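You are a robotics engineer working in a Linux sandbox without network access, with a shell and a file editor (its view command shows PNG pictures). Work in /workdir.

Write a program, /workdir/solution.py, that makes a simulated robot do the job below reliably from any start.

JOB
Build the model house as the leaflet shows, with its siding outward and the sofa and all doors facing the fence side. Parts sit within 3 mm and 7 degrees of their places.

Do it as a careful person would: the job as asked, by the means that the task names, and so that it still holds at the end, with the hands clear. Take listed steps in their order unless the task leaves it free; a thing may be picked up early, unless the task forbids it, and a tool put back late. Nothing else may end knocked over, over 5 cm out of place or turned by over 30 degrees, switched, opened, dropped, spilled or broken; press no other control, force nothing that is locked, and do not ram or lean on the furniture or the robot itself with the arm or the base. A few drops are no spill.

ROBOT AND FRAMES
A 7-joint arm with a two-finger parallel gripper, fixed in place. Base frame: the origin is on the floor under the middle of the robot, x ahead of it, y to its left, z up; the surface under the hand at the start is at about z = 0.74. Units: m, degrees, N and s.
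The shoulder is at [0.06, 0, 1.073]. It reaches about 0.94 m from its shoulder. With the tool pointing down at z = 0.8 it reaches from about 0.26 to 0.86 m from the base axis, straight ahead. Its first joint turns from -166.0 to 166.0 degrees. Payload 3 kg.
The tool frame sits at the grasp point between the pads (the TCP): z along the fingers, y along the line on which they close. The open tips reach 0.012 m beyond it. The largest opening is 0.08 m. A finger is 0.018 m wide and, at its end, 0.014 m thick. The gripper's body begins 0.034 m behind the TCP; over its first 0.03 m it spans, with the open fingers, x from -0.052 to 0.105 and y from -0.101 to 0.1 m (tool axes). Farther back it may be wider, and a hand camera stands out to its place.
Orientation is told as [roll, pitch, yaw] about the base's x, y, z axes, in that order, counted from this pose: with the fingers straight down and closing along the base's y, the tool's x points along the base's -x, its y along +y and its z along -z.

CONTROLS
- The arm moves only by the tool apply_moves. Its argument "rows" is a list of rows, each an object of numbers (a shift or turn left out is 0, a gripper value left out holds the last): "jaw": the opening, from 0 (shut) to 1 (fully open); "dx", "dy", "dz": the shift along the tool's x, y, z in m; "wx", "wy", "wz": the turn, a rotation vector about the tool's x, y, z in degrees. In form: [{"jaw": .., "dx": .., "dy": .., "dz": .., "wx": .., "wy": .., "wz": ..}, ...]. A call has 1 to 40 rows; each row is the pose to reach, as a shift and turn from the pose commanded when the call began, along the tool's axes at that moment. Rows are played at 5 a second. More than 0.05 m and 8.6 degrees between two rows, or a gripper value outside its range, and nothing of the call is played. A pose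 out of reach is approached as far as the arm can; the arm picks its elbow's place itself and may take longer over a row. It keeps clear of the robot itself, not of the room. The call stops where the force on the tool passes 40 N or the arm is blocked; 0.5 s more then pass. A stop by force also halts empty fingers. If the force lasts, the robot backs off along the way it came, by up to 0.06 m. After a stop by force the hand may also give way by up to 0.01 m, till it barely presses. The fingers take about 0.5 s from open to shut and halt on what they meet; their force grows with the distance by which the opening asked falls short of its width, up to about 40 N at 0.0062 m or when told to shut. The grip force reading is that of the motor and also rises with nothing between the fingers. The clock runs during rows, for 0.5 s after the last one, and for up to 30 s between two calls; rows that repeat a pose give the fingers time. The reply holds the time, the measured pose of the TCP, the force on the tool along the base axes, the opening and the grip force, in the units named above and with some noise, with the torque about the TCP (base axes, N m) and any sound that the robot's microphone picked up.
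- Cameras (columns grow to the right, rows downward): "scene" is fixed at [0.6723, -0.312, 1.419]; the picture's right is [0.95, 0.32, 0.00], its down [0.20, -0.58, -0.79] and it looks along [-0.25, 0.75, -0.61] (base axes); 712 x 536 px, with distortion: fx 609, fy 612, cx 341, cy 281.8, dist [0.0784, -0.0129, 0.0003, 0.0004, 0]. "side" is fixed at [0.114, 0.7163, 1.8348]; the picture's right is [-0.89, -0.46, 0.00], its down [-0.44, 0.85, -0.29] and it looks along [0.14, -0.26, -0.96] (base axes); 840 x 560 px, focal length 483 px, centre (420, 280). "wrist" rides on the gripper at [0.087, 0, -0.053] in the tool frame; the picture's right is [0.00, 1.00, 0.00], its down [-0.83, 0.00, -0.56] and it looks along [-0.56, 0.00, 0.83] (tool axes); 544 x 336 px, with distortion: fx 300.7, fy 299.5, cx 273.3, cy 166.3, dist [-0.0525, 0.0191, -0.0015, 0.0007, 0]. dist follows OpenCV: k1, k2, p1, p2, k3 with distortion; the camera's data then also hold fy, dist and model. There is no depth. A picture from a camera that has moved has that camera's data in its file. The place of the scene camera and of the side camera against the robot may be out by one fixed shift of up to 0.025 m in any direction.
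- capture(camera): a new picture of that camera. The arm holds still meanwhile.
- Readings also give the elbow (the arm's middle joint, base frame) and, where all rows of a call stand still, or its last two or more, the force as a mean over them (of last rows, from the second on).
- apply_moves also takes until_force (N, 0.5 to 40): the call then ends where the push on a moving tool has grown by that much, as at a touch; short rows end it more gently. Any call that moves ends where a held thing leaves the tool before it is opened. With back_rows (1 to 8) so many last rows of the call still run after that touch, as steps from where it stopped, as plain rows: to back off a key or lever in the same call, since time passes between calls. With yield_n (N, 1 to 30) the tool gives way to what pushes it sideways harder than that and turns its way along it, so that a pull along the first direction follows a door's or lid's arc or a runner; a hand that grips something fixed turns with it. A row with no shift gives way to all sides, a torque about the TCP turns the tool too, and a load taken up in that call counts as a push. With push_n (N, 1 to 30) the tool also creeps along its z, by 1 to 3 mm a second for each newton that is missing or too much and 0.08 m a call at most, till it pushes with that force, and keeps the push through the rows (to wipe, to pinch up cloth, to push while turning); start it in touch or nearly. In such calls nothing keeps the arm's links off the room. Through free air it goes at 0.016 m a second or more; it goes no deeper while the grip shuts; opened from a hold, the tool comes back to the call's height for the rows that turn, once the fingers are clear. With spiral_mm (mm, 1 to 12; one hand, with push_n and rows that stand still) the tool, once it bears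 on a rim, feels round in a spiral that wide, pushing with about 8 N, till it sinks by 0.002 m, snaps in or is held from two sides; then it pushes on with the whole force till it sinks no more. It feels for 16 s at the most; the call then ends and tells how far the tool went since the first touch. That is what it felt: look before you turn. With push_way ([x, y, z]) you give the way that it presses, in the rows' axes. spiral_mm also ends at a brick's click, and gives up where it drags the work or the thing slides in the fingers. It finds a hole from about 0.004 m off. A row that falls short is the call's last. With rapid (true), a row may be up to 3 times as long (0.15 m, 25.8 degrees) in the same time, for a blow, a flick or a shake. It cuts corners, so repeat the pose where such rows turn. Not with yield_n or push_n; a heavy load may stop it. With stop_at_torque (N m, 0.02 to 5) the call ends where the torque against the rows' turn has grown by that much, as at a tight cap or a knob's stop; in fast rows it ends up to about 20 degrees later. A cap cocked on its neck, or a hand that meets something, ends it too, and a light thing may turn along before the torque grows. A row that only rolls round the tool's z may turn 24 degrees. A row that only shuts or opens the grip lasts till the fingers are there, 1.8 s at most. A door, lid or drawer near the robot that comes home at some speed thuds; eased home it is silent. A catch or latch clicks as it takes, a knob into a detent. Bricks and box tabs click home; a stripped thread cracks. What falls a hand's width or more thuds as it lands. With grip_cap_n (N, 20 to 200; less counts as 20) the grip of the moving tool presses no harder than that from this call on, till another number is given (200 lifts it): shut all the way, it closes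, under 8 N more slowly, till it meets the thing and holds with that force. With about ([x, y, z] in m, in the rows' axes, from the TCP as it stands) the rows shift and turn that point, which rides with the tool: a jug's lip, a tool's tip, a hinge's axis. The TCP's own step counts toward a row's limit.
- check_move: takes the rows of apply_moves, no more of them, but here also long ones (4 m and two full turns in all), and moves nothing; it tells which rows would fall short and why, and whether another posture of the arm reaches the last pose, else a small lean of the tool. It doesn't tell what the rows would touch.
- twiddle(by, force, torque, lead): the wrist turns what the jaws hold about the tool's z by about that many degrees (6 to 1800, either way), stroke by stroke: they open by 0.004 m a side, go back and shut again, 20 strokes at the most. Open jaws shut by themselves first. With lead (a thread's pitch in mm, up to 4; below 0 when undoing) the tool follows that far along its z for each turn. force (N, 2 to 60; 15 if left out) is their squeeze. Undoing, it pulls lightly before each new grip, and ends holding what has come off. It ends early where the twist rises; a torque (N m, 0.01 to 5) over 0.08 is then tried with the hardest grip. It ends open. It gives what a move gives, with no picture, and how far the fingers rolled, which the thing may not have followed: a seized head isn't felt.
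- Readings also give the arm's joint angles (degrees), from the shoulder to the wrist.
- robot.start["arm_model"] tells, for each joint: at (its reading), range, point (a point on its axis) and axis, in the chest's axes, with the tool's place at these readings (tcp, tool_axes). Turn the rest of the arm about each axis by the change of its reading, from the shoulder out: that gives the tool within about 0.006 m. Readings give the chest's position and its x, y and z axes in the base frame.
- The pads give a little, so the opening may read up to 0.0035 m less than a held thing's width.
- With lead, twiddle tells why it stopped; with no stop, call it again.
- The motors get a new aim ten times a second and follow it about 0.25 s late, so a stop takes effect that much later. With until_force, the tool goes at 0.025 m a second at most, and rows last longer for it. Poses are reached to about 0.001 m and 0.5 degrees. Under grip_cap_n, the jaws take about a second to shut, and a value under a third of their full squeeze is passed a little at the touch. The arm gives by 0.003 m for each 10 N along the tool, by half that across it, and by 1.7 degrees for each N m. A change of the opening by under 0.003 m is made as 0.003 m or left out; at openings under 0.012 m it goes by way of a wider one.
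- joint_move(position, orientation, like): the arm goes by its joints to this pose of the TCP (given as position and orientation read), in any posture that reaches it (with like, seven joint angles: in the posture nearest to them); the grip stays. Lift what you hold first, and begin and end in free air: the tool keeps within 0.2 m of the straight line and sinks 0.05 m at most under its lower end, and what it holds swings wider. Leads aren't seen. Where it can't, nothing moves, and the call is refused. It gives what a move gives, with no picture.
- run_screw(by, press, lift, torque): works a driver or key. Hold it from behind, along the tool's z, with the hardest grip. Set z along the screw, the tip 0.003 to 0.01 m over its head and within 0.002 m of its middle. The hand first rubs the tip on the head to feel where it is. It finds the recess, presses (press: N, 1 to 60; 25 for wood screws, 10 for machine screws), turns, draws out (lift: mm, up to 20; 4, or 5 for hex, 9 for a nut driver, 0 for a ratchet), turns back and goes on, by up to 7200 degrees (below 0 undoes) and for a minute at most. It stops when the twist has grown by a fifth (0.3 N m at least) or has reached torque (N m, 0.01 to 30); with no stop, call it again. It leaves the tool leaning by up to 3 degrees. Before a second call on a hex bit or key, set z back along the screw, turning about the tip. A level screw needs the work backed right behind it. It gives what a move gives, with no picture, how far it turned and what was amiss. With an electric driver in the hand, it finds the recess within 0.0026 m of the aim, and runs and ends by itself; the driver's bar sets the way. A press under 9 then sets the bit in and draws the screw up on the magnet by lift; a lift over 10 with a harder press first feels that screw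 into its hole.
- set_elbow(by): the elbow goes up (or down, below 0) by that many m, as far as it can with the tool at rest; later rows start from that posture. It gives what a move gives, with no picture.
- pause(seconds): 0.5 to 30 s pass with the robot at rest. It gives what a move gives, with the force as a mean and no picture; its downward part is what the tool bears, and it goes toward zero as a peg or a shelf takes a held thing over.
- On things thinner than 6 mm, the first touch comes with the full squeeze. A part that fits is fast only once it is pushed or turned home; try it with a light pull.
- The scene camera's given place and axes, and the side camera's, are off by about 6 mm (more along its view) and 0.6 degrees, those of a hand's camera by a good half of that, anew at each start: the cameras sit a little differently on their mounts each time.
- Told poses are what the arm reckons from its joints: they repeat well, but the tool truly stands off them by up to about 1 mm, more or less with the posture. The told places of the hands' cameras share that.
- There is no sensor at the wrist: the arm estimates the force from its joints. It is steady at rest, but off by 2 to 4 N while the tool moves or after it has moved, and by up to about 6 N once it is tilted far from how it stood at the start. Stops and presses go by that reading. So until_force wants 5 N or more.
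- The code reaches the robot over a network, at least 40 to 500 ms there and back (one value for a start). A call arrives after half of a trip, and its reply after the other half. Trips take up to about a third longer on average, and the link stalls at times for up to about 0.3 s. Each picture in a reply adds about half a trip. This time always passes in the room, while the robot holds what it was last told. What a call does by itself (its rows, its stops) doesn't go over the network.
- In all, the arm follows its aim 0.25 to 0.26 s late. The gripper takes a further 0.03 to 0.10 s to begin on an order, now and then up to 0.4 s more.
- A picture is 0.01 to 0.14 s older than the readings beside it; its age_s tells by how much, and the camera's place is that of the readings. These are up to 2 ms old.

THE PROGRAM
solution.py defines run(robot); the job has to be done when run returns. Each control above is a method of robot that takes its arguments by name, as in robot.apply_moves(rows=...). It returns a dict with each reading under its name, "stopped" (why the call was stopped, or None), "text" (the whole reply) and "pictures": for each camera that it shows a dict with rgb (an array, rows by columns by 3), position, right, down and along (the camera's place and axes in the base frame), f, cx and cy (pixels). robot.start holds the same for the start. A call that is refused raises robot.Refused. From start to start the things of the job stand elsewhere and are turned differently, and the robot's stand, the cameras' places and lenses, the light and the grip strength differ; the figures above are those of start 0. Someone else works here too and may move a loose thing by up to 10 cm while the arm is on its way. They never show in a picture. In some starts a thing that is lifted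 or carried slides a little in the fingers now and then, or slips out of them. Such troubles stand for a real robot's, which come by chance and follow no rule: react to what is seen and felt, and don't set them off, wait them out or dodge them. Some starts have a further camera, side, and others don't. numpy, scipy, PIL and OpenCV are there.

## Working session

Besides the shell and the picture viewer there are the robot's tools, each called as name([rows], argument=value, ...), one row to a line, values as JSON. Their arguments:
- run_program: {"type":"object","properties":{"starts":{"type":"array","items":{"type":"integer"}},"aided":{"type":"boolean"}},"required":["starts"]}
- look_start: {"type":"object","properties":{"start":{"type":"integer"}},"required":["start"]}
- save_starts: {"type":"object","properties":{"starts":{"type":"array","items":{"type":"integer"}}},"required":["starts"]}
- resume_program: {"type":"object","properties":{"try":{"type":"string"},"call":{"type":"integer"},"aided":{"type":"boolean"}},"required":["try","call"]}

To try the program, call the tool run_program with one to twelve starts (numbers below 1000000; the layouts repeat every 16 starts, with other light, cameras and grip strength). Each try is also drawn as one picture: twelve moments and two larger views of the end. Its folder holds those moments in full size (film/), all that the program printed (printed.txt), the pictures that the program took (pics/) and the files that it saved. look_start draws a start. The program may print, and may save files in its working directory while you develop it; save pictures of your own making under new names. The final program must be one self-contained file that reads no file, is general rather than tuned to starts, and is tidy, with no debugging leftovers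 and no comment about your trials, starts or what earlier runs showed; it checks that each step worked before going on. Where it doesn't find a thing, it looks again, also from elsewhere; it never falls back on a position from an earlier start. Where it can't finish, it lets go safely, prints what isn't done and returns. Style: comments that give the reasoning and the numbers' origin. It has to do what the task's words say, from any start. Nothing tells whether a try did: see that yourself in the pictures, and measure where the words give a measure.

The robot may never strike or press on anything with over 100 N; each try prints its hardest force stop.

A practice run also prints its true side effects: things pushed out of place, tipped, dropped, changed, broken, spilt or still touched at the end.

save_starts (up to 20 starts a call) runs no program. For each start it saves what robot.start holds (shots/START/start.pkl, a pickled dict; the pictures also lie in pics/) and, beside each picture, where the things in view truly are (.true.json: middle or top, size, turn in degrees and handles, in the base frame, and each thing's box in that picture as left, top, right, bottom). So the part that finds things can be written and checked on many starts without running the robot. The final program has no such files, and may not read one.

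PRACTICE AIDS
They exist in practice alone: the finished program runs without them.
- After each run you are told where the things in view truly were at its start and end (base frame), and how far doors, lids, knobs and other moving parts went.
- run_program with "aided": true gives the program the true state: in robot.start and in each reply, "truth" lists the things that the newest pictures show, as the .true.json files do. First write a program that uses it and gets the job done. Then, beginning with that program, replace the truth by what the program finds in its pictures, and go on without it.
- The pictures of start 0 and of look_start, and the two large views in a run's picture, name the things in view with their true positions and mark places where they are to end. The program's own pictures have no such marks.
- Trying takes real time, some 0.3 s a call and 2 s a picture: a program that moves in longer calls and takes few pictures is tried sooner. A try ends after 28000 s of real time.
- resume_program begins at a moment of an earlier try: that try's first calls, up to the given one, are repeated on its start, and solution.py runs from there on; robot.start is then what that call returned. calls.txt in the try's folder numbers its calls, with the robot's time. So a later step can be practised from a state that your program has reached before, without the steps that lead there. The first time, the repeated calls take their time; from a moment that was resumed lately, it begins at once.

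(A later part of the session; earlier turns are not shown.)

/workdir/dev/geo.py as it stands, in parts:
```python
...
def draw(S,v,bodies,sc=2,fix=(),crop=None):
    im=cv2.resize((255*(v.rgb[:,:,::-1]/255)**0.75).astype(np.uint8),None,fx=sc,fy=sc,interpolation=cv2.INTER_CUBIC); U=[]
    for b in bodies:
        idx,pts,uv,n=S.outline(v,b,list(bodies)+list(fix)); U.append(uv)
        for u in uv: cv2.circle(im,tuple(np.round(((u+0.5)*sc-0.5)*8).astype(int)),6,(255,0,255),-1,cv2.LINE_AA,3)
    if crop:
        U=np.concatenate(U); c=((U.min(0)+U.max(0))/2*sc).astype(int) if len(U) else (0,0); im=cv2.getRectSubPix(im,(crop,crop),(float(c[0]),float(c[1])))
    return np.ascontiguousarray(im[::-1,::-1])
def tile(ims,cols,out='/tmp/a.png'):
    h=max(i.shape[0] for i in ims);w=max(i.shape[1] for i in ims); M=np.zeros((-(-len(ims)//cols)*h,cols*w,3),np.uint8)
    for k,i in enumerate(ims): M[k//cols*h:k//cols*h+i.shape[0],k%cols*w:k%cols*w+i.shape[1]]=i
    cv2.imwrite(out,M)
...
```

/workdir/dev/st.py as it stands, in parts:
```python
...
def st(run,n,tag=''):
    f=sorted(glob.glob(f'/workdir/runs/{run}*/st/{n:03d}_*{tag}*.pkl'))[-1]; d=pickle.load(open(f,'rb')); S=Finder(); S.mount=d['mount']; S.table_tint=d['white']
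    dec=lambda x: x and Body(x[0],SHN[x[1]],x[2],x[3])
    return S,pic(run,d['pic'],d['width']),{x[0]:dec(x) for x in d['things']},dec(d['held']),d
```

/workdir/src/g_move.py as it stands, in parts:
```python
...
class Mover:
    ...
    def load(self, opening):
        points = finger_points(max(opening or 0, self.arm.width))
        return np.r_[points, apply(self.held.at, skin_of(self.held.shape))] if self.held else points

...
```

```bash
cd /workdir; cat dev/x_log.py dev/hooks.py dev/lg.sh dev/st.py dev/build.py; sed -n 1,72p dev/geo.py | cut -c1-220
```

```text
# ---- development logging
import pickle, time, traceback, os
_LOG = []
_S = {'n': 0, 't': 0, 'truth': None}
def L(*a):
    with open('log.txt', 'a') as f: print('[%d %.0fs cpu%.0f]' % (_S['n'], _S['t'], time.process_time()), *a, file=f)
def fmt(a):
    s = step_of(a); return ' '.join('%.1f' % v for v in np.r_[s[:3] * 1000, np.degrees(s[3:])])
class _R:
    def __init__(s, r): s.r = r; s.start = r.start; s.Refused = r.Refused
    def __getattr__(s, k):
        f = getattr(s.r, k)
        def g(**kw):
            _S['n'] += 1
            try: rep = f(**kw)
            except s.r.Refused as e: L('REFUSED', k, e); raise
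            if rep.get('t'): _S['t'] = rep['t']
            if k == 'capture':
                _S['truth'] = rep.get('truth'); _S['pic'] = _S['n']
            else:
                extra = {a: b for a, b in kw.items() if a != 'rows'}
                txt = rep['text']; snd = [l for l in txt.split('\n') if 'sound' in l.lower() or 'heard' in l.lower()]
                if k != 'apply_moves' or (rep['stopped'] and 'as much as was asked' not in rep['stopped']) or snd or 'short' in txt:
                    L('  call', k, extra if k != 'joint_move' else '', 'stopped:', rep['stopped'], snd, 'F', rep.get('ft_force'), 'w', rep.get('grip_width'), 'j', rep.get('joint angles'), txt[:200] if 'short' in txt else '')
                with open('calls.log', 'a') as fh: print(_S['n'], k, extra, len(kw.get('rows', [])), rep['position'], rep['orientation'], rep['ft_force'], rep['grip_width'], rep['joint angles'], rep['stopped'], file=fh)
            return rep
        return g
def _wrap(cls, name, before=None, after=None):
    f = getattr(cls, name)
    def g(self, *a, **k):
        c = before(self, *a, **k) if before else None
        r = f(self, *a, **k)
        if after: after(self, r, c, *a, **k)
        return r
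    setattr(cls, name, g)
def _F(f): return 'e%.2f p%.2f' % (f.edges, f.paint)
_SHAPES = {**KINDS, 'base': BASE, 'rack': RACK, 'full rack': FULL_RACK, 'leaflet': LEAFLET}
def _sn(sh): return [k for k, v in _SHAPES.items() if v is sh][0]
def _dump(b, tag):
    enc = lambda x: x and (x.name, _sn(x.shape), x.at, x.held)
    os.makedirs('st', exist_ok=True)
    pickle.dump(dict(things=[enc(x) for x in b.things.values()], carriers=dict(b.carriers), held=enc(b.held), mount=b.sight.mount, white=b.sight.table_tint,
        table=b.table, built=dict(getattr(b, 'built', {})), width=b.arm.width, skew=b.arm.skew, aim=b.arm.aim, at=b.arm.at, truth=_S['truth'], pic=_S.get('pic'),
        outline=b.outline.corners[0] if getattr(b, 'outline', None) else None), open('st/%03d_%s.pkl' % (_S['n'], tag), 'wb'))
def _vs_truth(body, b):
    body = body.moved(inv(b.arm.skew) @ body.at)
    best = None
    for t in _S['truth'] or []:
        if not isinstance(t, dict) or 'centre' not in t: continue
        c = apply(body.at, body.shape.hull); c = (c.min(0) + c.max(0)) / 2 if 0 else apply(body.at, body.shape.middle); d = c - t['centre']
        if abs(max(t['size']) - (body.shape.high - body.shape.low).max()) < 0.004 and (best is None or np.linalg.norm(d) < np.linalg.norm(best[0])): best = d, wrap(yaw_of(body.at) - t['yaw'], min(body.shape.period, 180) or 1e-9), t.get('tilt')
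    return 'vs truth %s yaw %.1f tilt %s' % (np.round(best[0] * 1000, 1), best[1], best[2]) if best else ''
#HOOKS
_run = run
def run(robot):
    try: _run(_R(robot))
    except Exception: L(traceback.format_exc()); print(traceback.format_exc()[-600:])
    L('END')
_wrap(Surveyor, 'candidates', after=lambda s, r, c, v, name, *a: L('cand', name, [_F(f) for f in r]))
_wrap(Surveyor, 'confirm', after=lambda s, r, c, v, f: L('  confirm', f.body.name, r is not None))
_wrap(Surveyor, 'calibrate', after=lambda s, r, c: L('calibrated', fmt(inv(TOLD_MOUNT) @ s.sight.mount), 'table %.4f' % s.table, _vs_truth(s.things['base'], s)))
_wrap(Surveyor, 'survey', after=lambda s, r, c: (L('surveyed', [(b.name, _sn(b.shape), round(wrap(yaw_of(b.at) - yaw_of(s.things['rack'].at)))) for b in s.things.values() if 'wall' in b.name]), _dump(s, 'survey')))
_wrap(Mover, 'go_round', before=lambda s, *a: L('GO ROUND'))
def _leg(s, leg):
    g = leg.grasp; T = [b.at @ h.like @ g.tool for b, h in ((leg.start, leg.take), (leg.end, leg.leave))]
    L('TAKE', leg.start.name, 'c%.1f w%.0f at %s lean %.0f/%.0f j7 %.0f/%.0f' % (leg.cost, g.width / MM, np.round(g.tool[:3, 3] / MM), *[np.degrees(np.arccos(-t[2, 2] * 0.99999)) for t in T], *[reach_for(t)[0][6] for t in T]))
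_wrap(Builder, 'take', before=_leg, after=lambda s, r, c, leg: L('  taken w %.1f off %s' % (s.arm.width / MM, fmt(s.held.at @ leg.grasp.tool))))
_wrap(Builder, 'do', before=lambda s, step: _dump(s, 'do_' + step.name.replace(' ', '_')))
_wrap(Builder, 'see_part', after=lambda s, r, c, v, p: (L('  see_part', _F(r), fmt(inv(p.at) @ r.body.at), _vs_truth(r.body, s)), _dump(s, 'part')))
_wrap(Builder, 'see_carrier', before=lambda s, v, n: dict(s.things), after=lambda s, r, c, v, n: L('  see_carrier', r.body.name, _F(r), fmt(inv(c[r.body.name].at) @ r.body.at)))
_wrap(Builder, 'check_placed', before=lambda s, n, p: None, after=lambda s, r, c, n, p: (L('  PLACED', n, _F(r), fmt(inv(s.things[n].at) @ r.body.at), _vs_truth(r.body, s)), _dump(s, 'placed')))
def _after_go(s, r, c, path, opening=None, row=0, **o):
    if o.get('until_force'): L('  push%d' % o['until_force'], 'ok' if r else 'STOP', 'at-end %s F %s' % (np.round((s.at[:3, 3] - path[-1][:3, 3]) * 1000, 1), s.force))
_wrap(Arm, 'go', after=_after_go)

_wrap(Builder, 'see_held', before=lambda s, v: s.held, after=lambda s, r, c, v: (L('  see_held', _F(r[0]), fmt(r[0].body.at @ inv(c.at)), '| slid', _F(r[1]), fmt(r[1].body.at @ inv(c.at)), 'SLID' if s.held is r[1].body else '', _vs_truth(s.held.moved(s.arm.at @ s.held.at), s)), _dump(s, 'held')))
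_wrap(Arm, 'feel_down', before=lambda s, *a: s.at, after=lambda s, r, c, *a: L('  SPIRAL', np.round((s.at - c)[:3, 3] * 1000, 1), fmt(inv(c) @ s.at)))
_wrap(Surveyor, 'fences_on', after=lambda s, r, c, *a: L('  fences_on', [_F(f) for f in r]))
_wrap(Surveyor, 'walls_on', after=lambda s, r, c, *a: L('  walls_on', [_F(f) for f in r]))
def _drop_views(s):
    if s.held and not s.arm.gripping:
        p = apply(s.arm.at @ s.held.at, s.held.shape.middle); L('DROPPED', s.held.name, np.round(p, 3)); _dump(s, 'drop'); h, s.held = s.held, None
        p[2] = s.table + 0.02; s.unknown = 0.1
        for a in (0, 60, -60):
            s.look_at(p, 0.3, 65, [bearing(p) + a, bearing(p) + a / 2]); _dump(s, 'dropview')
        s.held = h
_wrap(Builder, 'recover', before=_drop_views)
#!/bin/bash
# lg.sh run [from-line-pattern]
sed 's/^\[\([0-9]*\) [0-9]*s cpu[0-9]*\]/\1/' /workdir/runs/$1/log.txt | grep -v "cand \|confirm\|_on \[" | sed 's/-0\.0\b/0/g; s/ 0\.0\b/ 0/g; s/  */ /g' | cut -c1-${2:-170}
"""dev: load a dumped state. st(run,n) -> (S, view, things, held, d)"""
exec(open('/workdir/dev/data.py').read())
import json
SHN={**KINDS,'base':BASE,'rack':RACK,'full rack':FULL_RACK,'leaflet':LEAFLET}
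def pic(run,n,width=0.08):
    r=glob.glob(f'/workdir/runs/{run}*')[0]; caps=[int(l.split()[0]) for l in open(r+'/calls.txt') if 'capture' in l]
    F=sorted(glob.glob(r+'/pics/*_wrist.json'),key=lambda f:int(os.path.basename(f).split('_')[0])); f=F[caps.index(n)-len(caps)]; p=json.load(open(f)); p['rgb']=cv2.imread(f[:-4]+'png')[:,:,::-1].copy()
    v=View(p,width); v.tool0=v.tool.copy(); return v
def st(run,n,tag=''):
    f=sorted(glob.glob(f'/workdir/runs/{run}*/st/{n:03d}_*{tag}*.pkl'))[-1]; d=pickle.load(open(f,'rb')); S=Finder(); S.mount=d['mount']; S.table_tint=d['white']
    dec=lambda x: x and Body(x[0],SHN[x[1]],x[2],x[3])
    return S,pic(run,d['pic'],d['width']),{x[0]:dec(x) for x in d['things']},dec(d['held']),d
"""build.py [final] [state=RUN:N] [extra dev modules]: concatenates src modules (+ logging unless final) into solution.py"""
import sys,os,glob,base64
parts=[open(f).read().strip('\n') for f in sorted(glob.glob('/workdir/src/*.py'))]
args=sys.argv[1:]
if 'final' not in args:
    parts.append(open('/workdir/dev/x_log.py').read().replace('#HOOKS',open('/workdir/dev/hooks.py').read()))
    for m in args:
        if m.startswith('state='):
            r,n=m[6:].split(':'); f=sorted(glob.glob(f'/workdir/runs/{r}*/st/{int(n):03d}_*.pkl'))[0]; print(f)
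            parts.append('import base64\n_STATE=pickle.loads(base64.b64decode(%r))\n'%base64.b64encode(open(f,'rb').read())+open('/workdir/dev/x_resume.py').read())
        else: parts.append(open(f'/workdir/dev/{m}.py').read())
open('/workdir/solution.py','w').write('\n\n\n'.join(parts)+'\n')
compile(open('/workdir/solution.py').read(),'solution.py','exec')
"""dev: bundle fit with per-edge offset report"""
import sys,pickle,glob,os
def load(*mods):
    g={}
    for m in mods: exec(compile(open(f'/workdir/src/{m}.py').read(),m,'exec'),g)
    return g
globals().update(load('a_geom','b_kit','c_view'))
def views(pat):
    out=[]
    for f in sorted(sum([glob.glob(p) for p in pat.split()],[])):
        d=pickle.load(open(f,'rb')); v=View(d['pictures']['wrist'],d.get('grip_width',0.08)); v.f=f; v.d=d; v.tool0=v.tool.copy(); out.append(v)
    return out
def bundle(S,V,bodies,sig,reaches=(8,6,4,3,2,2,2,2),mount=True,vs=(0.2,0.02),fix=(),use=None,cut=1.0):
    nb=len(bodies); N=6*(nb+1+len(V)); at0=[b.at.copy() for b in bodies]
    def six(t,r): return np.r_[np.ones(3)*t*MM,np.ones(3)*np.radians(r)]
    for reach in reaches:
        H=np.zeros((N,N)); g=np.zeros(N); rec=[]
        for j,v in enumerate(V):
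            for i,b in enumerate(bodies):
                if use and not use(v,b): continue
                idx,off,w,J=S.measure(v,b,list(bodies)+list(fix),reach)
                w=w/(1+(off/(0.25*reach*cut))**2)**2
                Jb=J@carry_over(S.in_camera(v,b))
                cols=np.r_[6*i:6*i+6,6*nb:6*nb+6,6*(nb+1+j):6*(nb+2+j)]
                A=np.c_[Jb,-J,(0 if b.held else -1)*J@carry_over(inv(S.mount))]
                H[np.ix_(cols,cols)]+=A.T@(A*w[:,None]); g[cols]+=A.T@(w*off); rec.append((i,j,idx,off,w,Jb))
        pri=[(step_of(inv(at0[i])@b.at),np.r_[np.array(sig[i][:3])*MM,np.radians(sig[i][3:])]) for i,b in enumerate(bodies)]
        pri.append((step_of(inv(TOLD_MOUNT)@S.mount),six(3,0.4)) if mount else (np.zeros(6),six(1e-3,1e-4)))
        pri+=[(step_of(inv(v.tool0)@v.tool),six(*vs)) for v in V]
        for k,(e,s) in enumerate(pri):
            H[6*k:6*k+6,6*k:6*k+6]+=np.diag(1/s**2); g[6*k:6*k+6]-=e/s**2
        d=np.linalg.solve(H,g).reshape(-1,6)
        for i,b in enumerate(bodies): b.at=b.at@from_step(d[i])
        S.mount=S.mount@from_step(d[nb])
        for j,v in enumerate(V): v.tool=v.tool@from_step(d[nb+1+j])
    o=np.concatenate([r[3] for r in rec]); w=np.concatenate([r[4] for r in rec])
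    print('n',len(o),'wmean %.2f rms %.3f'%(w.mean(),np.sqrt((w*o*o).sum()/w.sum())),'mount',fmt(inv(TOLD_MOUNT)@S.mount))
    return rec
def fmt(a):
    s=step_of(a); return np.round(np.r_[s[:3]*1000,np.degrees(s[3:])],2).tolist()
def report(rec,bodies,i,minw=4):
    sh=bodies[i].shape
    R=[r for r in rec if r[0]==i]; idx=np.concatenate([r[2] for r in R]); off=np.concatenate([r[3] for r in R]); w=np.concatenate([r[4] for r in R]); J=np.concatenate([r[5] for r in R])[:,:3]*MM
    line=sh.line_of[idx]
    for l,(a,b,n1,n2,bv,ro) in enumerate(sh._lines):
        m=line==l
        if w[m].sum()<minw or np.linalg.norm(a-b)<5.5: continue
        H=J[m].T@(J[m]*w[m,None]); d=np.linalg.solve(H+np.eye(3)*np.trace(H)*0.01,J[m].T@(w[m]*off[m]))
        print(' ',np.round(a,1).tolist(),np.round(b,1).tolist(),'w%d/%d'%(w[m].sum(),m.sum()),np.round(d,2).tolist())
def draw(S,v,bodies,sc=2,fix=(),crop=None):
    im=cv2.resize((255*(v.rgb[:,:,::-1]/255)**0.75).astype(np.uint8),None,fx=sc,fy=sc,interpolation=cv2.INTER_CUBIC); U=[]
    for b in bodies:
        idx,pts,uv,n=S.outline(v,b,list(bodies)+list(fix)); U.append(uv)
        for u in uv: cv2.circle(im,tuple(np.round(((u+0.5)*sc-0.5)*8).astype(int)),6,(255,0,255),-1,cv2.LINE_AA,3)
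    if crop:
        U=np.concatenate(U); c=((U.min(0)+U.max(0))/2*sc).astype(int) if len(U) else (0,0); im=cv2.getRectSubPix(im,(crop,crop),(float(c[0]),float(c[1])))
    return np.ascontiguousarray(im[::-1,::-1])
def tile(ims,cols,out='/tmp/a.png'):
    h=max(i.shape[0] for i in ims);w=max(i.shape[1] for i in ims); M=np.zeros((-(-len(ims)//cols)*h,cols*w,3),np.uint8)
    for k,i in enumerate(ims): M[k//cols*h:k//cols*h+i.shape[0],k%cols*w:k%cols*w+i.shape[1]]=i
    cv2.imwrite(out,M)
def rectify(S,v,at,xr,yr,res=0.2,plane='xy',c=0):
    xs,ys=np.meshgrid(np.arange(xr[0],xr[1],res),np.arange(yr[1],yr[0],-res)); o=np.full(xs.size,float(c))
    P={'xy':np.c_[xs.ravel(),ys.ravel(),o],'xz':np.c_[xs.ravel(),o,ys.ravel()],'yz':np.c_[o,xs.ravel(),ys.ravel()]}[plane]*MM
    uv,_=v.pixels(apply(inv(S.mount)@inv(v.tool)@at,P))
    return cv2.remap(v.rgb,uv.reshape(xs.shape+(2,)).astype(np.float32),None,cv2.INTER_CUBIC)
def steps(S,v,at,a,b,thr=3):
    """colour steps on the segment a-b (mm, body frame), averaged over given parallel offsets"""
    a=np.array(a,float);b=np.array(b,float); L=np.linalg.norm(b-a); t=np.arange(0,L,0.05); P=a+t[:,None]*(b-a)/L
    uv,_=v.pixels(apply(inv(S.mount)@inv(v.tool)@at,P*MM)); f=sample(cv2.GaussianBlur(v.rgb,(0,0),0.7),uv)
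    g=np.linalg.norm(ndimage.gaussian_filter1d(f,5,axis=0,order=1),axis=1)*20
    k=np.argmax(np.abs(b-a)); return [(round(float(P[i,k]),2),int(g[i])) for i in range(1,len(t)-1) if g[i]>g[i-1] and g[i]>=g[i+1] and g[i]>thr]
```

```bash
cd /workdir; sh dev/lg.sh 017_start0 200 | grep -v "see_carrier\|taken\|push10 ok\|push5 ok" | sed 's/ yaw.*tilt/ t/; s/vs truth/vt/' | awk '/chimney/{f=1} f' | tail -45; cat runs/017_start0/printed.txt | tail
```

```text
208 TAKE chimney c0.2 w17 at [ 0. 0. 37.] lean 0/0 j7 -6/-63
210 see_part e0.69 p0.90 -0.1 -0.3 -0.1 0 0 -4.7 vt [ 1.3 0.1 -0.3] t 0
213 call apply_moves {} stopped: stopped in row 1: the force on the tool passed its limit at 137 N (the readings are from after the stop); the commanded pose is now the measured one [] F [-1.7, 1.2, 0
216 see_held e0.12 p0.71 0.3 0 0.2 0 -1.0 0 | slid e0.21 p0.71 -2.1 0 2.1 0 -2.5 0 vt [ 3.6 -2.6 2.6] t 6
219 push5 STOP at-end [-0.7 0.4 23.8] F [ 0.9 0. -0.9]
220 see_held e0.17 p0.44 -0.2 0 0.1 0 -1.0 0 | slid e0.24 p0.50 -11.1 0 5.3 -0.1 11.8 0 vt [ 2.4 -1.5 2.1] t 6
223 push5 STOP at-end [-0.3 -0. 18.1] F [-0.4 2. -2.3]
224 see_held e0.25 p0.49 0.6 0 0.2 0.1 -0.1 0 | slid e0.16 p0.56 -12.2 0 5.7 0 13.1 0 vt [ 3.2 -1.4 2.3] t 7
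225 push10 STOP at-end [-0.3 -0. 17.6] F [-0.6 2.1 -2.8]
228 push5 STOP at-end [ 0.1 -0.3 23.5] F [-1.1 0.4 -1.9]
229 see_held e0.23 p0.54 -0.3 0 0.1 0 -0.7 0 | slid e0.31 p0.55 -4.9 0 3.5 0.1 0.7 0 vt [ 3.8 -2. 2.1] t 7
232 push5 STOP at-end [ 0.2 0.1 17.1] F [ 0. -0.2 -1.5]
233 see_held e0.28 p0.58 0.4 0 0.1 0 0.2 0 | slid e0.22 p0.64 -8.5 0 3.5 -0.1 13.0 0 vt [ 3.5 -1.6 1.9] t 7
234 push10 STOP at-end [ 0.1 0.2 16.9] F [-0.5 -0.7 -1.1]
237 push5 STOP at-end [ 0.7 -0.8 17. ] F [-0.3 -0.2 -2. ]
238 see_held e0.27 p0.53 -0.1 0 0 0.1 0.3 0 | slid e0.20 p0.60 -12.1 0 5.4 0 12.9 0 vt [ 3.2 -1.8 2. ] t 7
239 push10 STOP at-end [ 0.8 -0.8 16.8] F [-1.1 0.5 -2. ]
242 push5 STOP at-end [ 0.1 -0.1 22.9] F [-1.8 1.6 -1.1]
243 see_held e0.24 p0.46 -0.4 0 0 0 -0.7 0 | slid e0.30 p0.47 -5.4 0 3.7 0 1.4 0 vt [ 3.3 -1.2 2.1] t 7
243 END
chimney: it doesn't go in
Not finished: still holding.
```

```bash
cd /workdir; awk '$1>=208 && $1<=218' runs/017_start0/calls.log | cut -c1-330; grep -n "^21[1-4] " runs/017_start0/calls.txt | cut -c1-300; cat > /tmp/v.py <<'E'
exec(open('/workdir/dev/st.py').read())
ims=[]
for n,tag in ((210,'part'),(216,'held')):
    S,v,T,h,d=st('017_start0',n,tag)
    bs=[T['chimney']] if 'chimney' in T else [h]
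    ims.append(draw(S,v,bs,3,crop=500))
    print([t for t in d['truth'] if t.get('name')=='chimney'])
tile(ims,2)
E
python /tmp/v.py
```

```text
209 apply_moves {} 13 [0.3686, 0.3027, 0.8356] [0.0, 0.0, 50.6] [-1.8, 2.0, -1.2] 0.031 [40.0, 9.0, 4.1, 150.2, -1.8, 20.9, -4.8] None
211 apply_moves {} 1 [0.3682, 0.3023, 0.8212] [0.0, 0.0, 45.7] [-0.7, 0.6, -0.8] 0.031 [40.8, 11.5, 3.3, 150.0, -2.0, 18.6, 0.2] None
212 apply_moves {'until_force': 10} 12 [0.3683, 0.3025, 0.7766] [0.0, 0.0, 45.8] [-2.2, 0.9, -1.3] 0.031 [41.5, 19.8, 2.2, 148.4, -3.6, 11.9, 1.3] None
213 apply_moves {} 1 [0.368, 0.3021, 0.7817] [-0.2, 0.0, 45.8] [-1.7, 1.2, 0.3] 0.0139 [41.9, 19.0, 1.9, 148.5, -3.8, 12.6, 1.6] stopped in row 1: the force on the tool passed its limit at 137 N (the readings are from after the stop); the commanded pose is now the measured one
214 apply_moves {} 5 [0.3687, 0.3025, 0.8249] [-0.2, -0.1, 45.8] [-1.2, -0.3, 0.2] 0.0138 [40.7, 10.9, 3.3, 150.1, -2.5, 19.0, 0.6] None
215 apply_moves {} 14 [0.2924, 0.5616, 0.9417] [-0.1, 0.0, 130.5] [-0.3, 2.0, -2.1] 0.0139 [47.1, 20.1, 21.6, 113.4, -9.8, 48.1, -56.4] None
217 apply_moves {} 4 [0.2914, 0.5612, 0.9231] [-0.2, 1.0, 130.9] [0.7, 1.0, -0.9] 0.0139 [47.9, 21.9, 20.9, 113.7, -11.9, 46.6, -55.1] None
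218 apply_moves {'until_force': 5} 6 [0.2904, 0.5616, 0.9143] [-0.2, 1.0, 130.9] [1.2, -0.9, 0.6] 0.0139 [48.1, 22.8, 20.7, 113.8, -12.5, 45.7, -54.7] None
211:211 402.7 s apply_moves
212:212 405.7 s apply_moves
213:213 406.5 s apply_moves
214:214 408.6 s apply_moves
[{'name': 'chimney', 'centre': [0.367, 0.302, 0.761], 'size': [0.017, 0.017, 0.043], 'yaw': 49.0, 'tilt': 0, 'foot_top_z': [0.74, 0.783]}]
[{'name': 'chimney', 'centre': [0.289, 0.564, 0.923], 'size': [0.017, 0.017, 0.043], 'yaw': -141.0, 'tilt': 6, 'foot_top_z': [0.901, 0.946]}]
```

View /tmp/a.png

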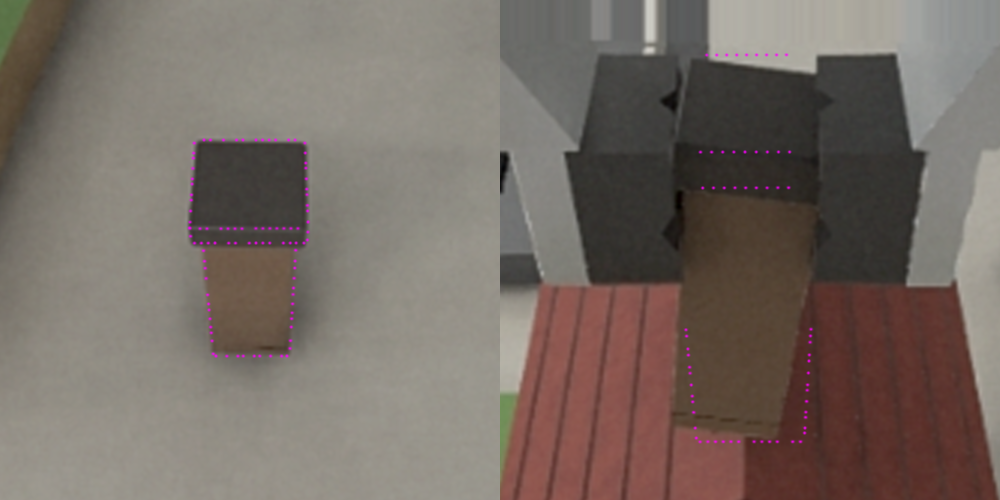

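```bash
cd /workdir; for r in 016_start10 017_start1; do sh dev/lg.sh $r 200 | grep -v "see_carrier\|push10 ok\|push5 ok" | sed 's/ yaw.*tilt/ t/; s/vs truth/vt/' | awk '/TAKE chimney/{f=1} /TAKE fence/{f=0} f'; done; grep -h "passed its limit" runs/01[4-7]*/log.txt | cut -c1-140
```

```text
46 TAKE chimney c0.1 w17 at [ 0. 0. 48.] lean 0/0 j7 4/1
48 see_part e0.74 p0.85 0 -0.3 -0.2 0 0 -0.4 vt [ 1.2 0.4 -0.1] t 0
52 taken w 16.3 off -0.2 0 0 0 0.1 0
54 see_held e0.67 p0.72 0 -0.1 0 0 -0.6 0 | slid e0.69 p0.72 0.1 -0.1 0.1 0 -0.8 -0.1 vt [ 1. 0.8 -0.6] t 1
57 push5 STOP at-end [ 0.2 -0.4 2.4] F [-2. -0.9 2. ]
60 PLACED chimney e0.80 p0.68 0.9 -0.9 -0.1 0.8 0.2 0 vt [-0.2 0.7 -0.4] t 0
208 TAKE chimney c1.0 w17 at [ 0. 0. 48.] lean 0/0 j7 12/16
210 see_part e0.69 p0.88 0.1 0.2 -0.2 0 0 1.9 vt [-0.3 0.5 -0.1] t 0
214 taken w 16.1 off -0.5 0 0 0 0 0
216 see_held e0.70 p0.69 0.4 0.1 0 0 -1.0 0 | slid e0.76 p0.69 1.3 0.1 -0.5 -0.1 -1.7 0.1 vt [-0.4 0.3 -1.6] t 1
219 push5 STOP at-end [ 0.5 -0.3 2.2] F [0.1 2.7 1.4]
222 PLACED chimney e0.71 p0.69 -0.2 -0.5 -0.2 0.4 0.1 0.4 vt [-1.2 -0.3 -0.4] t 0
[213 406s cpu56]   call apply_moves {} stopped: stopped in row 1: the force on the tool passed its limit at 137 N (the readings are from aft
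[64 149s cpu49]   call apply_moves {} stopped: stopped in row 22: the force on the tool passed its limit at 42 N (the readings are from afte
[67 158s cpu49]   call apply_moves {} stopped: stopped in row 10: the force on the tool passed its limit at 40 N (the readings are from afte
```

```bash
cd /workdir; F() { sh dev/lg.sh $1 ${2:-200} | grep -v "see_carrier\|push10 ok\|push5 ok" | sed 's/ yaw.*tilt/ t/; s/vs truth/vt/'; }; echo "--5"; sh dev/lg.sh 017_start5 330 | tail -8; awk '$1>=58' runs/017_start5/calls.log | cut -c1-200; echo "--3"; F 017_start3 300 | awk '/TAKE fence/{f=1} f' | head -24; cat runs/017_start3/printed.txt | head -3
```

```text
--5
27 calibrated -1.4 3.5 -1.1 0.2 -0.2 -0.2 table 0.7396 vs truth [ 0.2 0.4 -0.5] yaw 0.1 tilt 0
64 call apply_moves {} stopped: stopped in row 22: the force on the tool passed its limit at 42 N (the readings are from after the stop); the commanded pose is now the measured one [] F [-5.6, 14.3, 0.3] w 0.078 j [88.2, -63.1, -113.4, 65.4, -42.6, 63.9, -37.6] 
64 GO ROUND
66 call joint_move stopped: None [] F [1.2, -0.1, 0.4] w 0.0759 j [-48.0, 4.2, -4.6, 103.2, 0, 72.6, -51.5] 
67 call apply_moves {} stopped: stopped in row 10: the force on the tool passed its limit at 40 N (the readings are from after the stop); the commanded pose is now the measured one [] F [1.3, -1.3, -0.9] w 0.0801 j [-57.6, 47.4, 3.4, 75.0, 18.4, 47.8, -65.4] 
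67 END
58 apply_moves {} 8 [0.2474, -0.5, 1.0132] [-0.3, 6.2, -75.3] [-1.1, -2.5, -0.3] 0.0801 [32.9, -31.5, -94.6, 118.8, -32.5, 69.0, 29.3] None
60 apply_moves {} 7 [0.3896, -0.3587, 1.0128] [0.1, 6.2, -75.3] [1.1, -1.6, -0.9] 0.0801 [36.7, -25.5, -80.7, 129.5, -24.5, 62.7, 46.3] None
62 apply_moves {} 17 [0.7808, 0.1694, 1.0124] [-0.2, 6.4, -75.2] [1.1, -0.6, -0.6] 0.0801 [160.1, -50.9, -128.0, 68.2, -32.3, 76.8, 102.3] None
64 apply_moves {} 24 [0.5485, -0.6307, 1.0168] [-0.5, -22.3, -0.7] [-5.6, 14.3, 0.3] 0.078 [88.2, -63.1, -113.4, 65.4, -42.6, 63.9, -37.6] stopped in row 22: the force on the tool passed its limit at 
65 apply_moves {} 8 [0.4274, -0.4765, 1.1378] [-0.1, 0.0, -0.7] [-0.4, -1.5, -1.4] 0.0759 [58.8, -33.6, -93.9, 97.6, -33.9, 81.5, -29.6] None
66 joint_move {'position': [0.41542984478680284, -0.46366106936735535, 1.1396009457358272], 'orientation': [0.0, 0.0, -1.033885943783007], 'like': [-52.527217113353665, 4.135905507290632, 0.0, 103.193
67 apply_moves {} 10 [0.5351, -0.6218, 0.9081] [0.4, -19.6, -1.4] [1.3, -1.3, -0.9] 0.0801 [-57.6, 47.4, 3.4, 75.0, 18.4, 47.8, -65.4] stopped in row 10: the force on the tool passed its limit at 40 N
--3
223 TAKE fence 2 c1.6 w4 at [ 0. 0. 23.] lean 10/10 j7 -56/-49
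229 taken w 5.0 off 0.1 0 0 0 -0.1 0
231 see_held e0.65 p0.80 0.1 0.2 0.1 0.2 0 0.2 | slid e0.59 p0.79 -7.6 0.1 -2.3 -0.1 2.2 0.1 vt [-0.1 0. -0.2] t 0
237 PLACED fence 2 e0.75 p0.84 0.3 -0.3 -0.9 0.8 -0.2 0.3 vt [ 0.8 -1.1 0.1] t 0
237 TAKE fence 2 c2.5 w76 at [ 0. -2. 23.] lean 0/0 j7 49/22
243 taken w 75.6 off 0.1 0 -0.7 0 0.2 0
245 see_held e0.77 p0.69 -0.5 0.2 0.4 0.2 1.2 -0.1 | slid e0.79 p0.70 -0.9 0.2 0.7 0.2 2.2 -0.1 vt [ 0.2 0.4 -0.5] t 2
248 push5 STOP at-end [0.2 0.2 2.7] F [ 0.8 1.4 -0.6]
251 PLACED fence 2 e0.80 p0.66 -0.1 0.3 0.1 -0.2 -0.1 -0.1 vt [ 0.2 -0.2 -0.3] t 0
251 TAKE fence 1 c8.6 w76 at [ 0. -4. 23.] lean 40/40 j7 -99/-65
258 taken w 75.1 off 0.5 0 -0.8 0 -0.1 0
260 see_held e0.45 p0.58 0.5 0.1 0.2 0 0.2 0 | slid e0.47 p0.69 -1.0 0 1.6 -0.1 3.0 0.1 vt [ 1.4 -0.1 1.6] t 1
266 PLACED fence 1 e0.77 p0.84 -1.7 -1.0 -0.9 0.3 -0.3 -1.0 vt [ 0.6 -0.3 -0.3] t 0
266 TAKE fence 1 c6.8 w4 at [33. 0. 19.] lean 30/30 j7 85/-29
266 GO ROUND
268 call joint_move stopped: None [] F [-0.8, 1.8, -1.4] w 0.08 j [9.8, 45.3, 100.0, 103.7, -44.5, 87.3, -191.2] 
269 TAKE fence 1 c6.8 w4 at [33. 0. 19.] lean 30/30 j7 85/-29
269 GO ROUND
271 call joint_move stopped: None [] F [0.3, 0.6, 0.4] w 0.08 j [9.8, 44.9, 99.8, 103.7, -44.1, 87.1, -191.4] 
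272 TAKE fence 1 c6.8 w4 at [33. 0. 19.] lean 30/30 j7 85/-29
272 GO ROUND
274 call joint_move stopped: None [] F [1.8, 2.4, 0.9] w 0.08 j [9.7, 44.5, 99.6, 103.7, -43.7, 86.9, -191.6] 
275 TAKE fence 1 c6.8 w4 at [33. 0. 19.] lean 30/30 j7 85/-29
275 GO ROUND
left fence: the arm can't get there
left fence: the arm can't get there
left fence: the arm can't get there
```

```bash
cd /workdir; F() { sh dev/lg.sh $1 ${2:-200} | grep -v "see_carrier\|push10 ok\|push5 ok" | sed 's/ yaw.*tilt/ t/; s/vs truth/vt/'; }; echo "--6"; F 017_start6 200 | awk '/TAKE fence/{f=1} f' | head -40; cat runs/017_start6/printed.txt | head; grep -c "GO ROUND" runs/017*/log.txt
```

```text
--6
222 TAKE fence 2 c0.5 w4 at [ 0. 0. 23.] lean 0/0 j7 -43/-30
228 taken w 4.5 off -0.4 0 -0.1 0 0 0
230 see_held e0.51 p0.84 0.4 -0.1 0.1 -0.3 -0.6 -0.2 | slid e0.51 p0.84 -0.4 0.2 1.3 0.2 0.5 0.1 vt [ 0.4 -0.9 -0.8] t 0
236 PLACED fence 2 e0.80 p0.80 1.7 0.1 2.4 -0.9 -1.2 -0.2 vt [-0.2 -3.2 1.5] t 0
236 TAKE fence 2 c5.5 w76 at [ 0. 4. 30.] lean 0/0 j7 59/-155
242 taken w 75.4 off 0.4 0 -0.5 0 0.1 0
245 see_held e0.71 p0.67 0.1 0 -0.1 -0.1 0.7 -0.1 | slid e0.70 p0.64 -0.3 0 0.1 -0.1 2.2 -0.1 vt [ 0.9 -0.9 0.1] t 1
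248 push5 STOP at-end [0.1 0.2 2.8] F [1.9 1.3 2.7]
251 PLACED fence 2 e0.78 p0.39 -0.1 -0.1 0.2 -0.4 0.1 0.2 vt [ 0.1 -0.2 -0.4] t 0
251 TAKE fence 1 c7.9 w4 at [-38. 0. 26.] lean 20/20 j7 -56/-113
260 TAKE fence 1 c5.5 w76 at [ 0. -7. 26.] lean 10/10 j7 32/67
262 see_part e0.24 p0.77 -3.0 -0.9 0.1 0 0 -6.9 vt [ 56.6 165.5 -12.6] t 0
267 TAKE fence 1 c5.3 w76 at [ 0. 0. 26.] lean 10/10 j7 39/66
269 see_part e0.25 p0.75 1.3 -0.8 0 0 0 -0.4 vt [ 57.2 167. -12.6] t 0
274 TAKE fence 1 c5.2 w76 at [ 0. 2. 23.] lean 10/10 j7 40/67
276 see_part e0.20 p0.77 0.1 -0.1 0 0 0 1.0 vt [ 57.1 167. -12.8] t 0
281 TAKE fence 1 c10.0 w76 at [ 0. 4. 33.] lean 10/10 j7 33/66
283 see_part e0.18 p0.84 0.4 -1.1 0.3 0 0 -2.2 vt [ 59.8 41.8 -12.4] t 0
285 push10 STOP at-end [0.5 0.8 3.9] F [2.2 2.3 2.2]
287 END
left fence: it isn't where it was
left fence: the jaws didn't close on it
left fence: the jaws didn't close on it
left fence: it isn't where it was
left fence: the fingers met something
left fence: there is no way to take it to its place
Not finished: the left fence couldn't be built in.
runs/017_start0/log.txt:0
runs/017_start1/log.txt:0
runs/017_start2/log.txt:0
runs/017_start3/log.txt:6
runs/017_start5/log.txt:1
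runs/017_start6/log.txt:0
runs/017_start7/log.txt:0
runs/017_start9/log.txt:0
```

```bash
cd /workdir; cut -c1-170 runs/017_start5/log.txt; ls runs/017_start5 runs/017_start5/film; awk '$1<58' runs/017_start5/calls.log | cut -c1-150 | awk '{print $1,$4,$5,$6,$7,$8,$9,$10,$15,$16,$17,$18,$19,$20,$21}'
```

```text
[4 5s cpu5] cand base ['e0.75 p0.91']
[27 48s cpu8] calibrated -1.4 3.5 -1.1 0.2 -0.2 -0.2 table 0.7396 vs truth [ 0.2  0.4 -0.5] yaw 0.1 tilt 0
[27 48s cpu12] cand rack ['e0.76 p0.84']
[27 48s cpu12]   confirm rack True
[29 56s cpu13]   fences_on ['e0.70 p0.80', 'e0.76 p0.79', 'e0.75 p0.83']
[29 56s cpu14]   fences_on ['e0.72 p0.78', 'e0.00 p0.77', 'e0.00 p0.72']
[29 56s cpu16]   walls_on ['e0.93 p0.80', 'e0.83 p0.81', 'e0.86 p0.85', 'e0.89 p0.80']
[29 56s cpu19] cand house roof ['e0.85 p0.86']
[31 70s cpu23]   confirm house roof True
[31 70s cpu25] cand attic floor ['e0.70 p0.84']
[31 70s cpu25]   confirm attic floor True
[31 70s cpu28] cand garage ['e0.88 p0.52']
[31 70s cpu28]   confirm garage True
[31 70s cpu35] cand garage roof ['e0.18 p0.62', 'e0.34 p0.34', 'e0.46 p0.21', 'e0.35 p0.29', 'e0.45 p0.13', 'e0.15 p0.22']
[47 108s cpu42] cand garage roof ['e0.42 p0.36', 'e0.32 p0.33', 'e0.45 p0.11', 'e0.29 p0.21', 'e0.20 p0.24', 'e0.14 p0.23']
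[63 137s cpu48] cand garage roof ['e0.28 p0.68', 'e0.40 p0.36', 'e0.27 p0.30', 'e0.31 p0.16', 'e0.16 p0.28', 'e0.15 p0.21']
[64 149s cpu49]   call apply_moves {} stopped: stopped in row 22: the force on the tool passed its limit at 42 N (the readings are from after the stop); the commanded pos
[64 149s cpu49] GO ROUND
[66 155s cpu49]   call joint_move  stopped: None [] F [1.2, -0.1, 0.4] w 0.0759 j [-48.0, 4.2, -4.6, 103.2, 0.0, 72.6, -51.5] 
[67 158s cpu49]   call apply_moves {} stopped: stopped in row 10: the force on the tool passed its limit at 40 N (the readings are from after the stop); the commanded pos
[67 158s cpu49] END
runs/017_start5:
calls.log
calls.txt
film
film.png
log.txt
pics
printed.txt
solution.py

runs/017_start5/film:
00_0s.png
01_18s.png
02_25s.png
03_38s.png
04_56s.png
05_69s.png
06_94s.png
07_101s.png
08_118s.png
09_133s.png
10_149s.png
11_158s.png
1 5 [0.4495, -0.1846, 1.098] [0.0, 8.3, 7.0] [0.2, -18.5, -21.7, 131.7, -11.0, 73.3, -23.2]
3 9 [0.4827, -0.0832, 1.0977] [0.0, 8.1, -43.3] [-1.2, -17.5, -10.7, 132.0, 1.1, 72.2, 31.7]
5 10 [0.6356, 0.2224, 1.0008] [0.0, 24.1, -45.3] [12.8, 22.5, 2.7, 97.7, 20.8, 73.1, 52.3]
7 7 [0.4778, 0.0676, 1.0004] [0.0, 24.1, -45.5] [5.3, -6.8, -3.1, 136.0, 18.6, 68.6, 38.2]
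9 7 [0.3208, -0.0872, 1.0005] [0.2, 24.5, -45.7] [-7.8, -30.7, -16.5, 156.6, 2.1, 75.3, 24.3]
11 7 [0.1634, -0.2406, 1.0007] [-0.1, 24.2, -45.5] [-28.4, -37.4, -32.8, 157.1, -21.9, 81.9, 2.3]
13 6 [0.0425, -0.36, 1.0004] [0.0, 24.3, -45.7] [-32.6, -25.1, -50.4, 143.9, -32.0, 78.2, -17.1]
15 8 [0.2015, -0.5209, 1.0132] [-0.1, 6.4, -45.5] [-20.7, 8.7, -54.8, 119.9, 4.5, 60.7, -32.3]
17 7 [0.344, -0.38, 1.0136] [0.0, 5.9, -45.5] [-8.9, -7.4, -43.3, 132.6, -6.7, 58.9, -2.5]
19 17 [0.738, 0.1456, 1.0134] [0.0, 6.2, -45.6] [20.7, 31.4, -12.8, 82.5, 12.4, 70.8, 50.6]
21 23 [0.5808, -0.1715, 0.9686] [-2.7, 14.7, 123.1] [-6.8, 3.3, -10.8, 135.1, -13.4, 29.1, -129.9]
22 2 [0.5723, -0.1878, 0.9666] [0.1, 16.0, 131.5] [-8.0, 3.1, -11.5, 136.1, -15.5, 27.8, -138.0]
24 12 [0.5115, -0.237, 0.9514] [-0.1, 0.2, 56.1] [-11.4, 3.4, -16.3, 133.9, 1.0, 42.8, -84.5]
26 22 [0.569, -0.0889, 0.9516] [-0.2, 0.1, -98.6] [2.3, 4.4, -12.3, 132.4, 1.5, 43.5, 87.5]
28 12 [0.6488, 0.1782, 0.9692] [-0.1, 2.2, -24.6] [12.5, 18.5, 4.3, 109.0, 0.0, 54.3, 41.2]
30 20 [0.3019, -0.4185, 0.9443] [-0.2, -5.7, 111.6] [-22.6, 2.9, -37.7, 135.0, 3.7, 48.3, -174.5]
32 20 [0.6328, 0.2177, 1.0005] [-0.2, 24.4, -15.3] [17.1, 27.8, -0.5, 87.9, 12.7, 85.5, 28.6]
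34 7 [0.4763, 0.0626, 1.0004] [0.2, 24.3, -15.2] [10.7, -3.2, -5.7, 130.9, 8.4, 75.4, 16.6]
36 7 [0.3204, -0.0924, 1.0004] [0.0, 24.0, -15.0] [-2.6, -29.2, -15.7, 155.1, -7.6, 77.6, 3.5]
38 7 [0.1643, -0.2468, 1.0005] [0.3, 24.1, -15.4] [-22.9, -40.8, -32.9, 159.4, -32.5, 81.9, -17.6]
40 6 [0.0433, -0.367, 1.0003] [0.1, 24.2, -15.1] [-29.2, -32.3, -50.9, 148.6, -46.3, 75.9, -36.1]
42 8 [0.1781, -0.5698, 1.0133] [0.2, 6.3, -15.3] [-20.1, 20.7, -61.5, 112.6, 14.3, 60.8, -72.5]
44 7 [0.3197, -0.4277, 1.0133] [-0.3, 6.3, -15.5] [4.8, -3.8, -61.6, 128.7, -9.1, 58.0, -36.0]
46 17 [0.7111, 0.1004, 1.0132] [-0.1, 6.1, -15.4] [30.2, 28.0, -26.9, 90.2, 15.2, 71.0, 15.0]
48 10 [0.6364, 0.2205, 1.0006] [-0.1, 24.4, -75.6] [38.3, 17.9, -25.5, 108.3, 37.0, 61.5, 69.6]
50 7 [0.4791, 0.0655, 1.0] [0.1, 24.4, -75.3] [35.2, -14.8, -34.0, 144.2, 19.2, 54.9, 65.8]
52 7 [0.3232, -0.089, 1.0004] [0.0, 24.2, -74.9] [8.5, -42.6, -38.8, 161.1, -5.6, 69.0, 58.6]
54 7 [0.1671, -0.2439, 1.0007] [0.2, 23.9, -75.4] [-13.4, -49.4, -53.3, 155.3, -26.1, 85.0, 36.7]
56 6 [0.0466, -0.3636, 1.0001] [-0.1, 24.2, -75.5] [-11.7, -41.9, -71.0, 138.1, -35.9, 88.8, 18.2]
```

View /workdir/runs/017_start5/film.png

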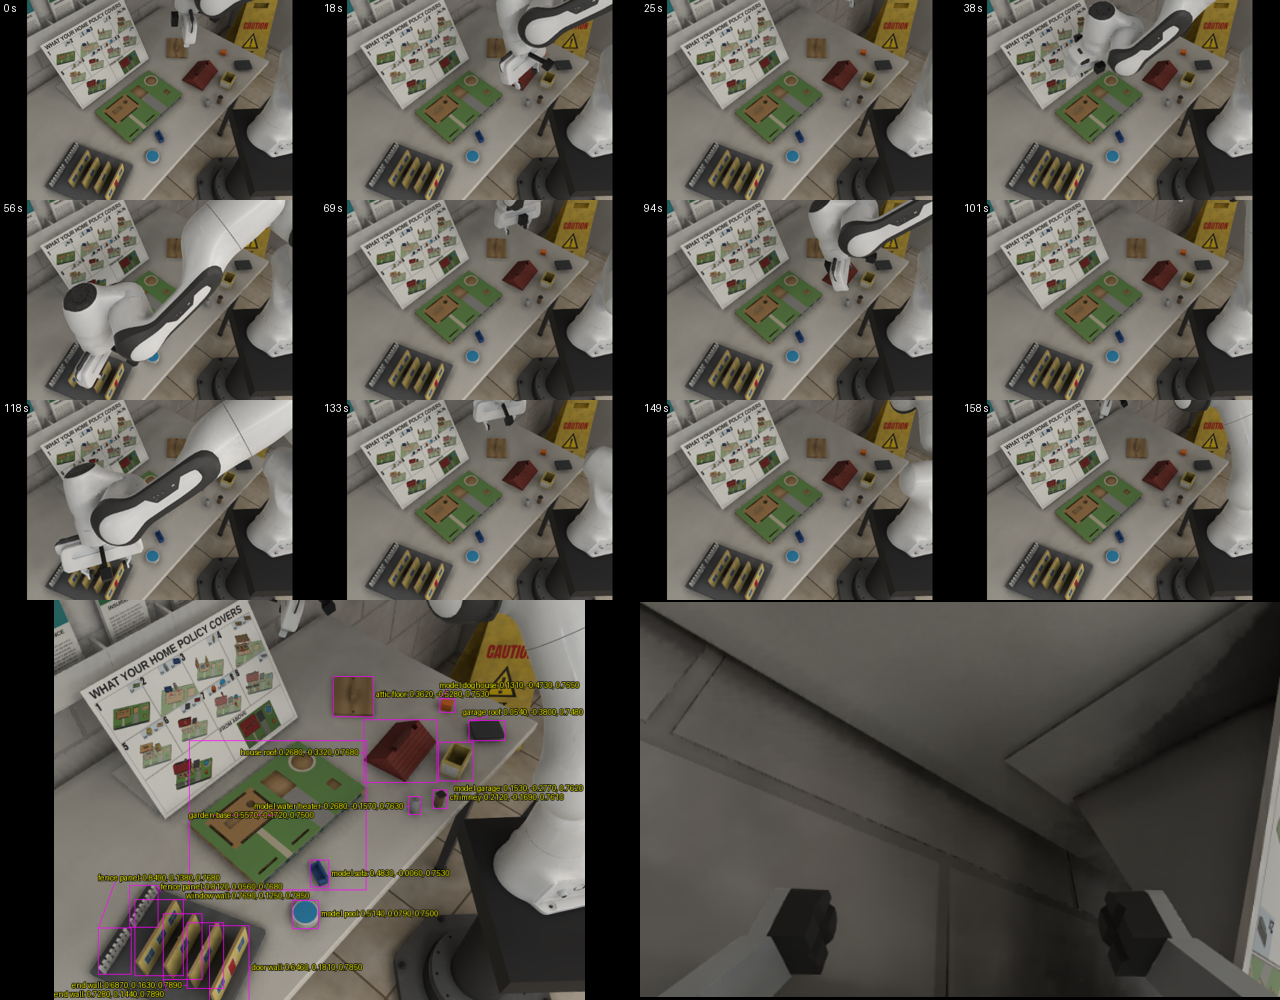

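```bash
cd /workdir; cat dev/data.py | cut -c1-260; ls shots | tr '\n' ' '; ls shots/5 shots/5/pics; python -c "
import json,glob
t=json.load(open(glob.glob('/workdir/shots/5/pics/*scene.true.json')[0])); print(type(t)); print([x['name'] for x in (t if isinstance(t,list) else t['things'])])"; cat lay.py; cat dev/x_resume.py
```

```text
"""dev: survey data with true poses"""
exec(open('/workdir/dev/geo.py').read())
for _m in ('d_find','e_arm','f_plan'): exec(compile(open(f'/workdir/src/{_m}.py').read(),_m,'exec'),globals())
sys.path.insert(0,'/workdir'); import lay,time
np.set_printoptions(suppress=True,linewidth=170,precision=3)
TK={'garden base':'base','fence panel':'fence','model sofa':'sofa','model water heater':'heater','model garage':'garage','model pool':'pool','model doghouse':'doghouse'}
SH={**KINDS,'base':BASE,'rack':RACK}
def true_bodies(s):
    cwd=os.getcwd(); os.chdir('/workdir'); T=lay.truth(s%16); os.chdir(cwd); out=[]
    for k,t in enumerate(T):
        n=TK.get(t['name'],t['name']); sh=SH[n]; z=t['foot_top_z'][0]-sh.low[2]
        out.append(Body(n+str(k),sh,flat(*t['centre'][:2],z,t['yaw']))); out[-1].kind=n
    e=[b for b in out if b.kind=='end wall']; r=Body('rack',SH['rack'],flat(*(e[0].at[:3,3]+e[1].at[:3,3])/2,yaw_of(e[0].at))); r.kind='rack'
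    return out+[r]
def survey(s,run='008'):
    V=[]
    for p,w,at,j in pickle.load(open(f'/workdir/runs/{run}_start{s}/views.pkl','rb')):
        v=View(p,w); v.tool0=v.tool.copy(); V.append(v)
    return V
def calibrated(s):
    m,white,L=pickle.load(open('/workdir/dev/cal008.pkl','rb'))[s]; S=Finder(); S.mount=m; B=[]
    for n,k,at in L: k=TK.get(k,k); B.append(Body(n,SH[k],at)); B[-1].kind=k
    return survey(s),S,B,white
LEAF={0:(-52,161,5),1:(2,169,2),2:(-7,207,6),3:(58,206,-2),4:(34,161,1),5:(22,167,1),6:(-38,148,2),7:(48,186,7),8:(39,147,1),9:(45,151,-3),10:(-42,212,-12),11:(33,168,-10)}
0 1 10 11 12 13 14 15 2 3 4 5 6 7 8 9 shots/5:
pics
start.pkl

shots/5/pics:
000_scene.json
000_scene.png
000_scene.true.json
000_side.json
000_side.png
000_side.true.json
000_wrist.json
000_wrist.png
000_wrist.true.json
<class 'dict'>
['garden base', 'end wall', 'end wall', 'window wall', 'door wall', 'fence panel', 'fence panel', 'model sofa', 'model water heater', 'attic floor', 'house roof', 'chimney', 'model garage', 'garage roof', 'model pool', 'model doghouse']
import json,numpy as np,cv2,pickle
def truth(s):
    out={}
    for cam in ['side','scene','wrist']:
        try: t=json.load(open(f'shots/{s}/pics/000_{cam}.true.json'))['things']
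        except FileNotFoundError: continue
        for a in t: out[(a['name'],tuple(a['centre']))]=a
    return list(out.values())
if __name__=='__main__':
  tiles=[]
  for s in range(16):
    T=truth(s)
    im=np.full((450,450,3),255,np.uint8)
    P=lambda x,y:(int(225-(y-0.25)*300),int(350-x*300))
    for r in (0.26,0.86): cv2.circle(im,P(0,0),int(r*300),(200,200,200))
    print('start',s,len(T))
    for a in T:
        c=np.array(a['centre'][:2]);y=np.radians(a['yaw']);R=np.array([[np.cos(y),-np.sin(y)],[np.sin(y),np.cos(y)]])
        pts=np.array([P(*(c+R@(np.array(a['size'][:2])/2*k))) for k in [(1,1),(1,-1),(-1,-1),(-1,1)]])
        cv2.polylines(im,[pts],True,(0,0,0))
        cv2.putText(im,a['name'].replace('model ','')[:5],P(*c),0,0.3,(0,0,255))
        if s<2 or a['name']=='garden base': print('  ',a['name'],a['centre'],a['size'],a['yaw'],a['foot_top_z'],'r=%.2f'%np.hypot(*c))
    rs=[np.hypot(*a['centre'][:2]) for a in T]; print('   r',min(rs),max(rs))
    cv2.putText(im,str(s),(10,30),0,1,(255,0,0),2)
    tiles.append(im)
  cv2.imwrite('/tmp/lay.png',np.vstack([np.hstack(tiles[i*4:i*4+4]) for i in range(4)]))
def _restore(b):
    d = _STATE; dec = lambda x: x and Body(x[0], _SHAPES[x[1]], x[2], x[3])
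    b.things = {x[0]: dec(x) for x in d['things']}; b.carriers = d['carriers']; b.held = dec(d['held']); b.sight.mount = d['mount']; b.sight.table_tint = d['white']
    b.table = d['table']; b.built = {'base': 'base', 'rack': 'rack', **d['built']}; b.arm.gripping = bool(b.held); b.arm.aim = d['aim']; b.arm.skew = d['skew']; b.arm.at = d['skew'] @ b.arm.at; b.unknown = TALLEST['loose part']; b.views = []
    b.outline = Shape().solid(d['outline'] / MM, edges=False).finish()
    return b
Surveyor.survey = _restore
```

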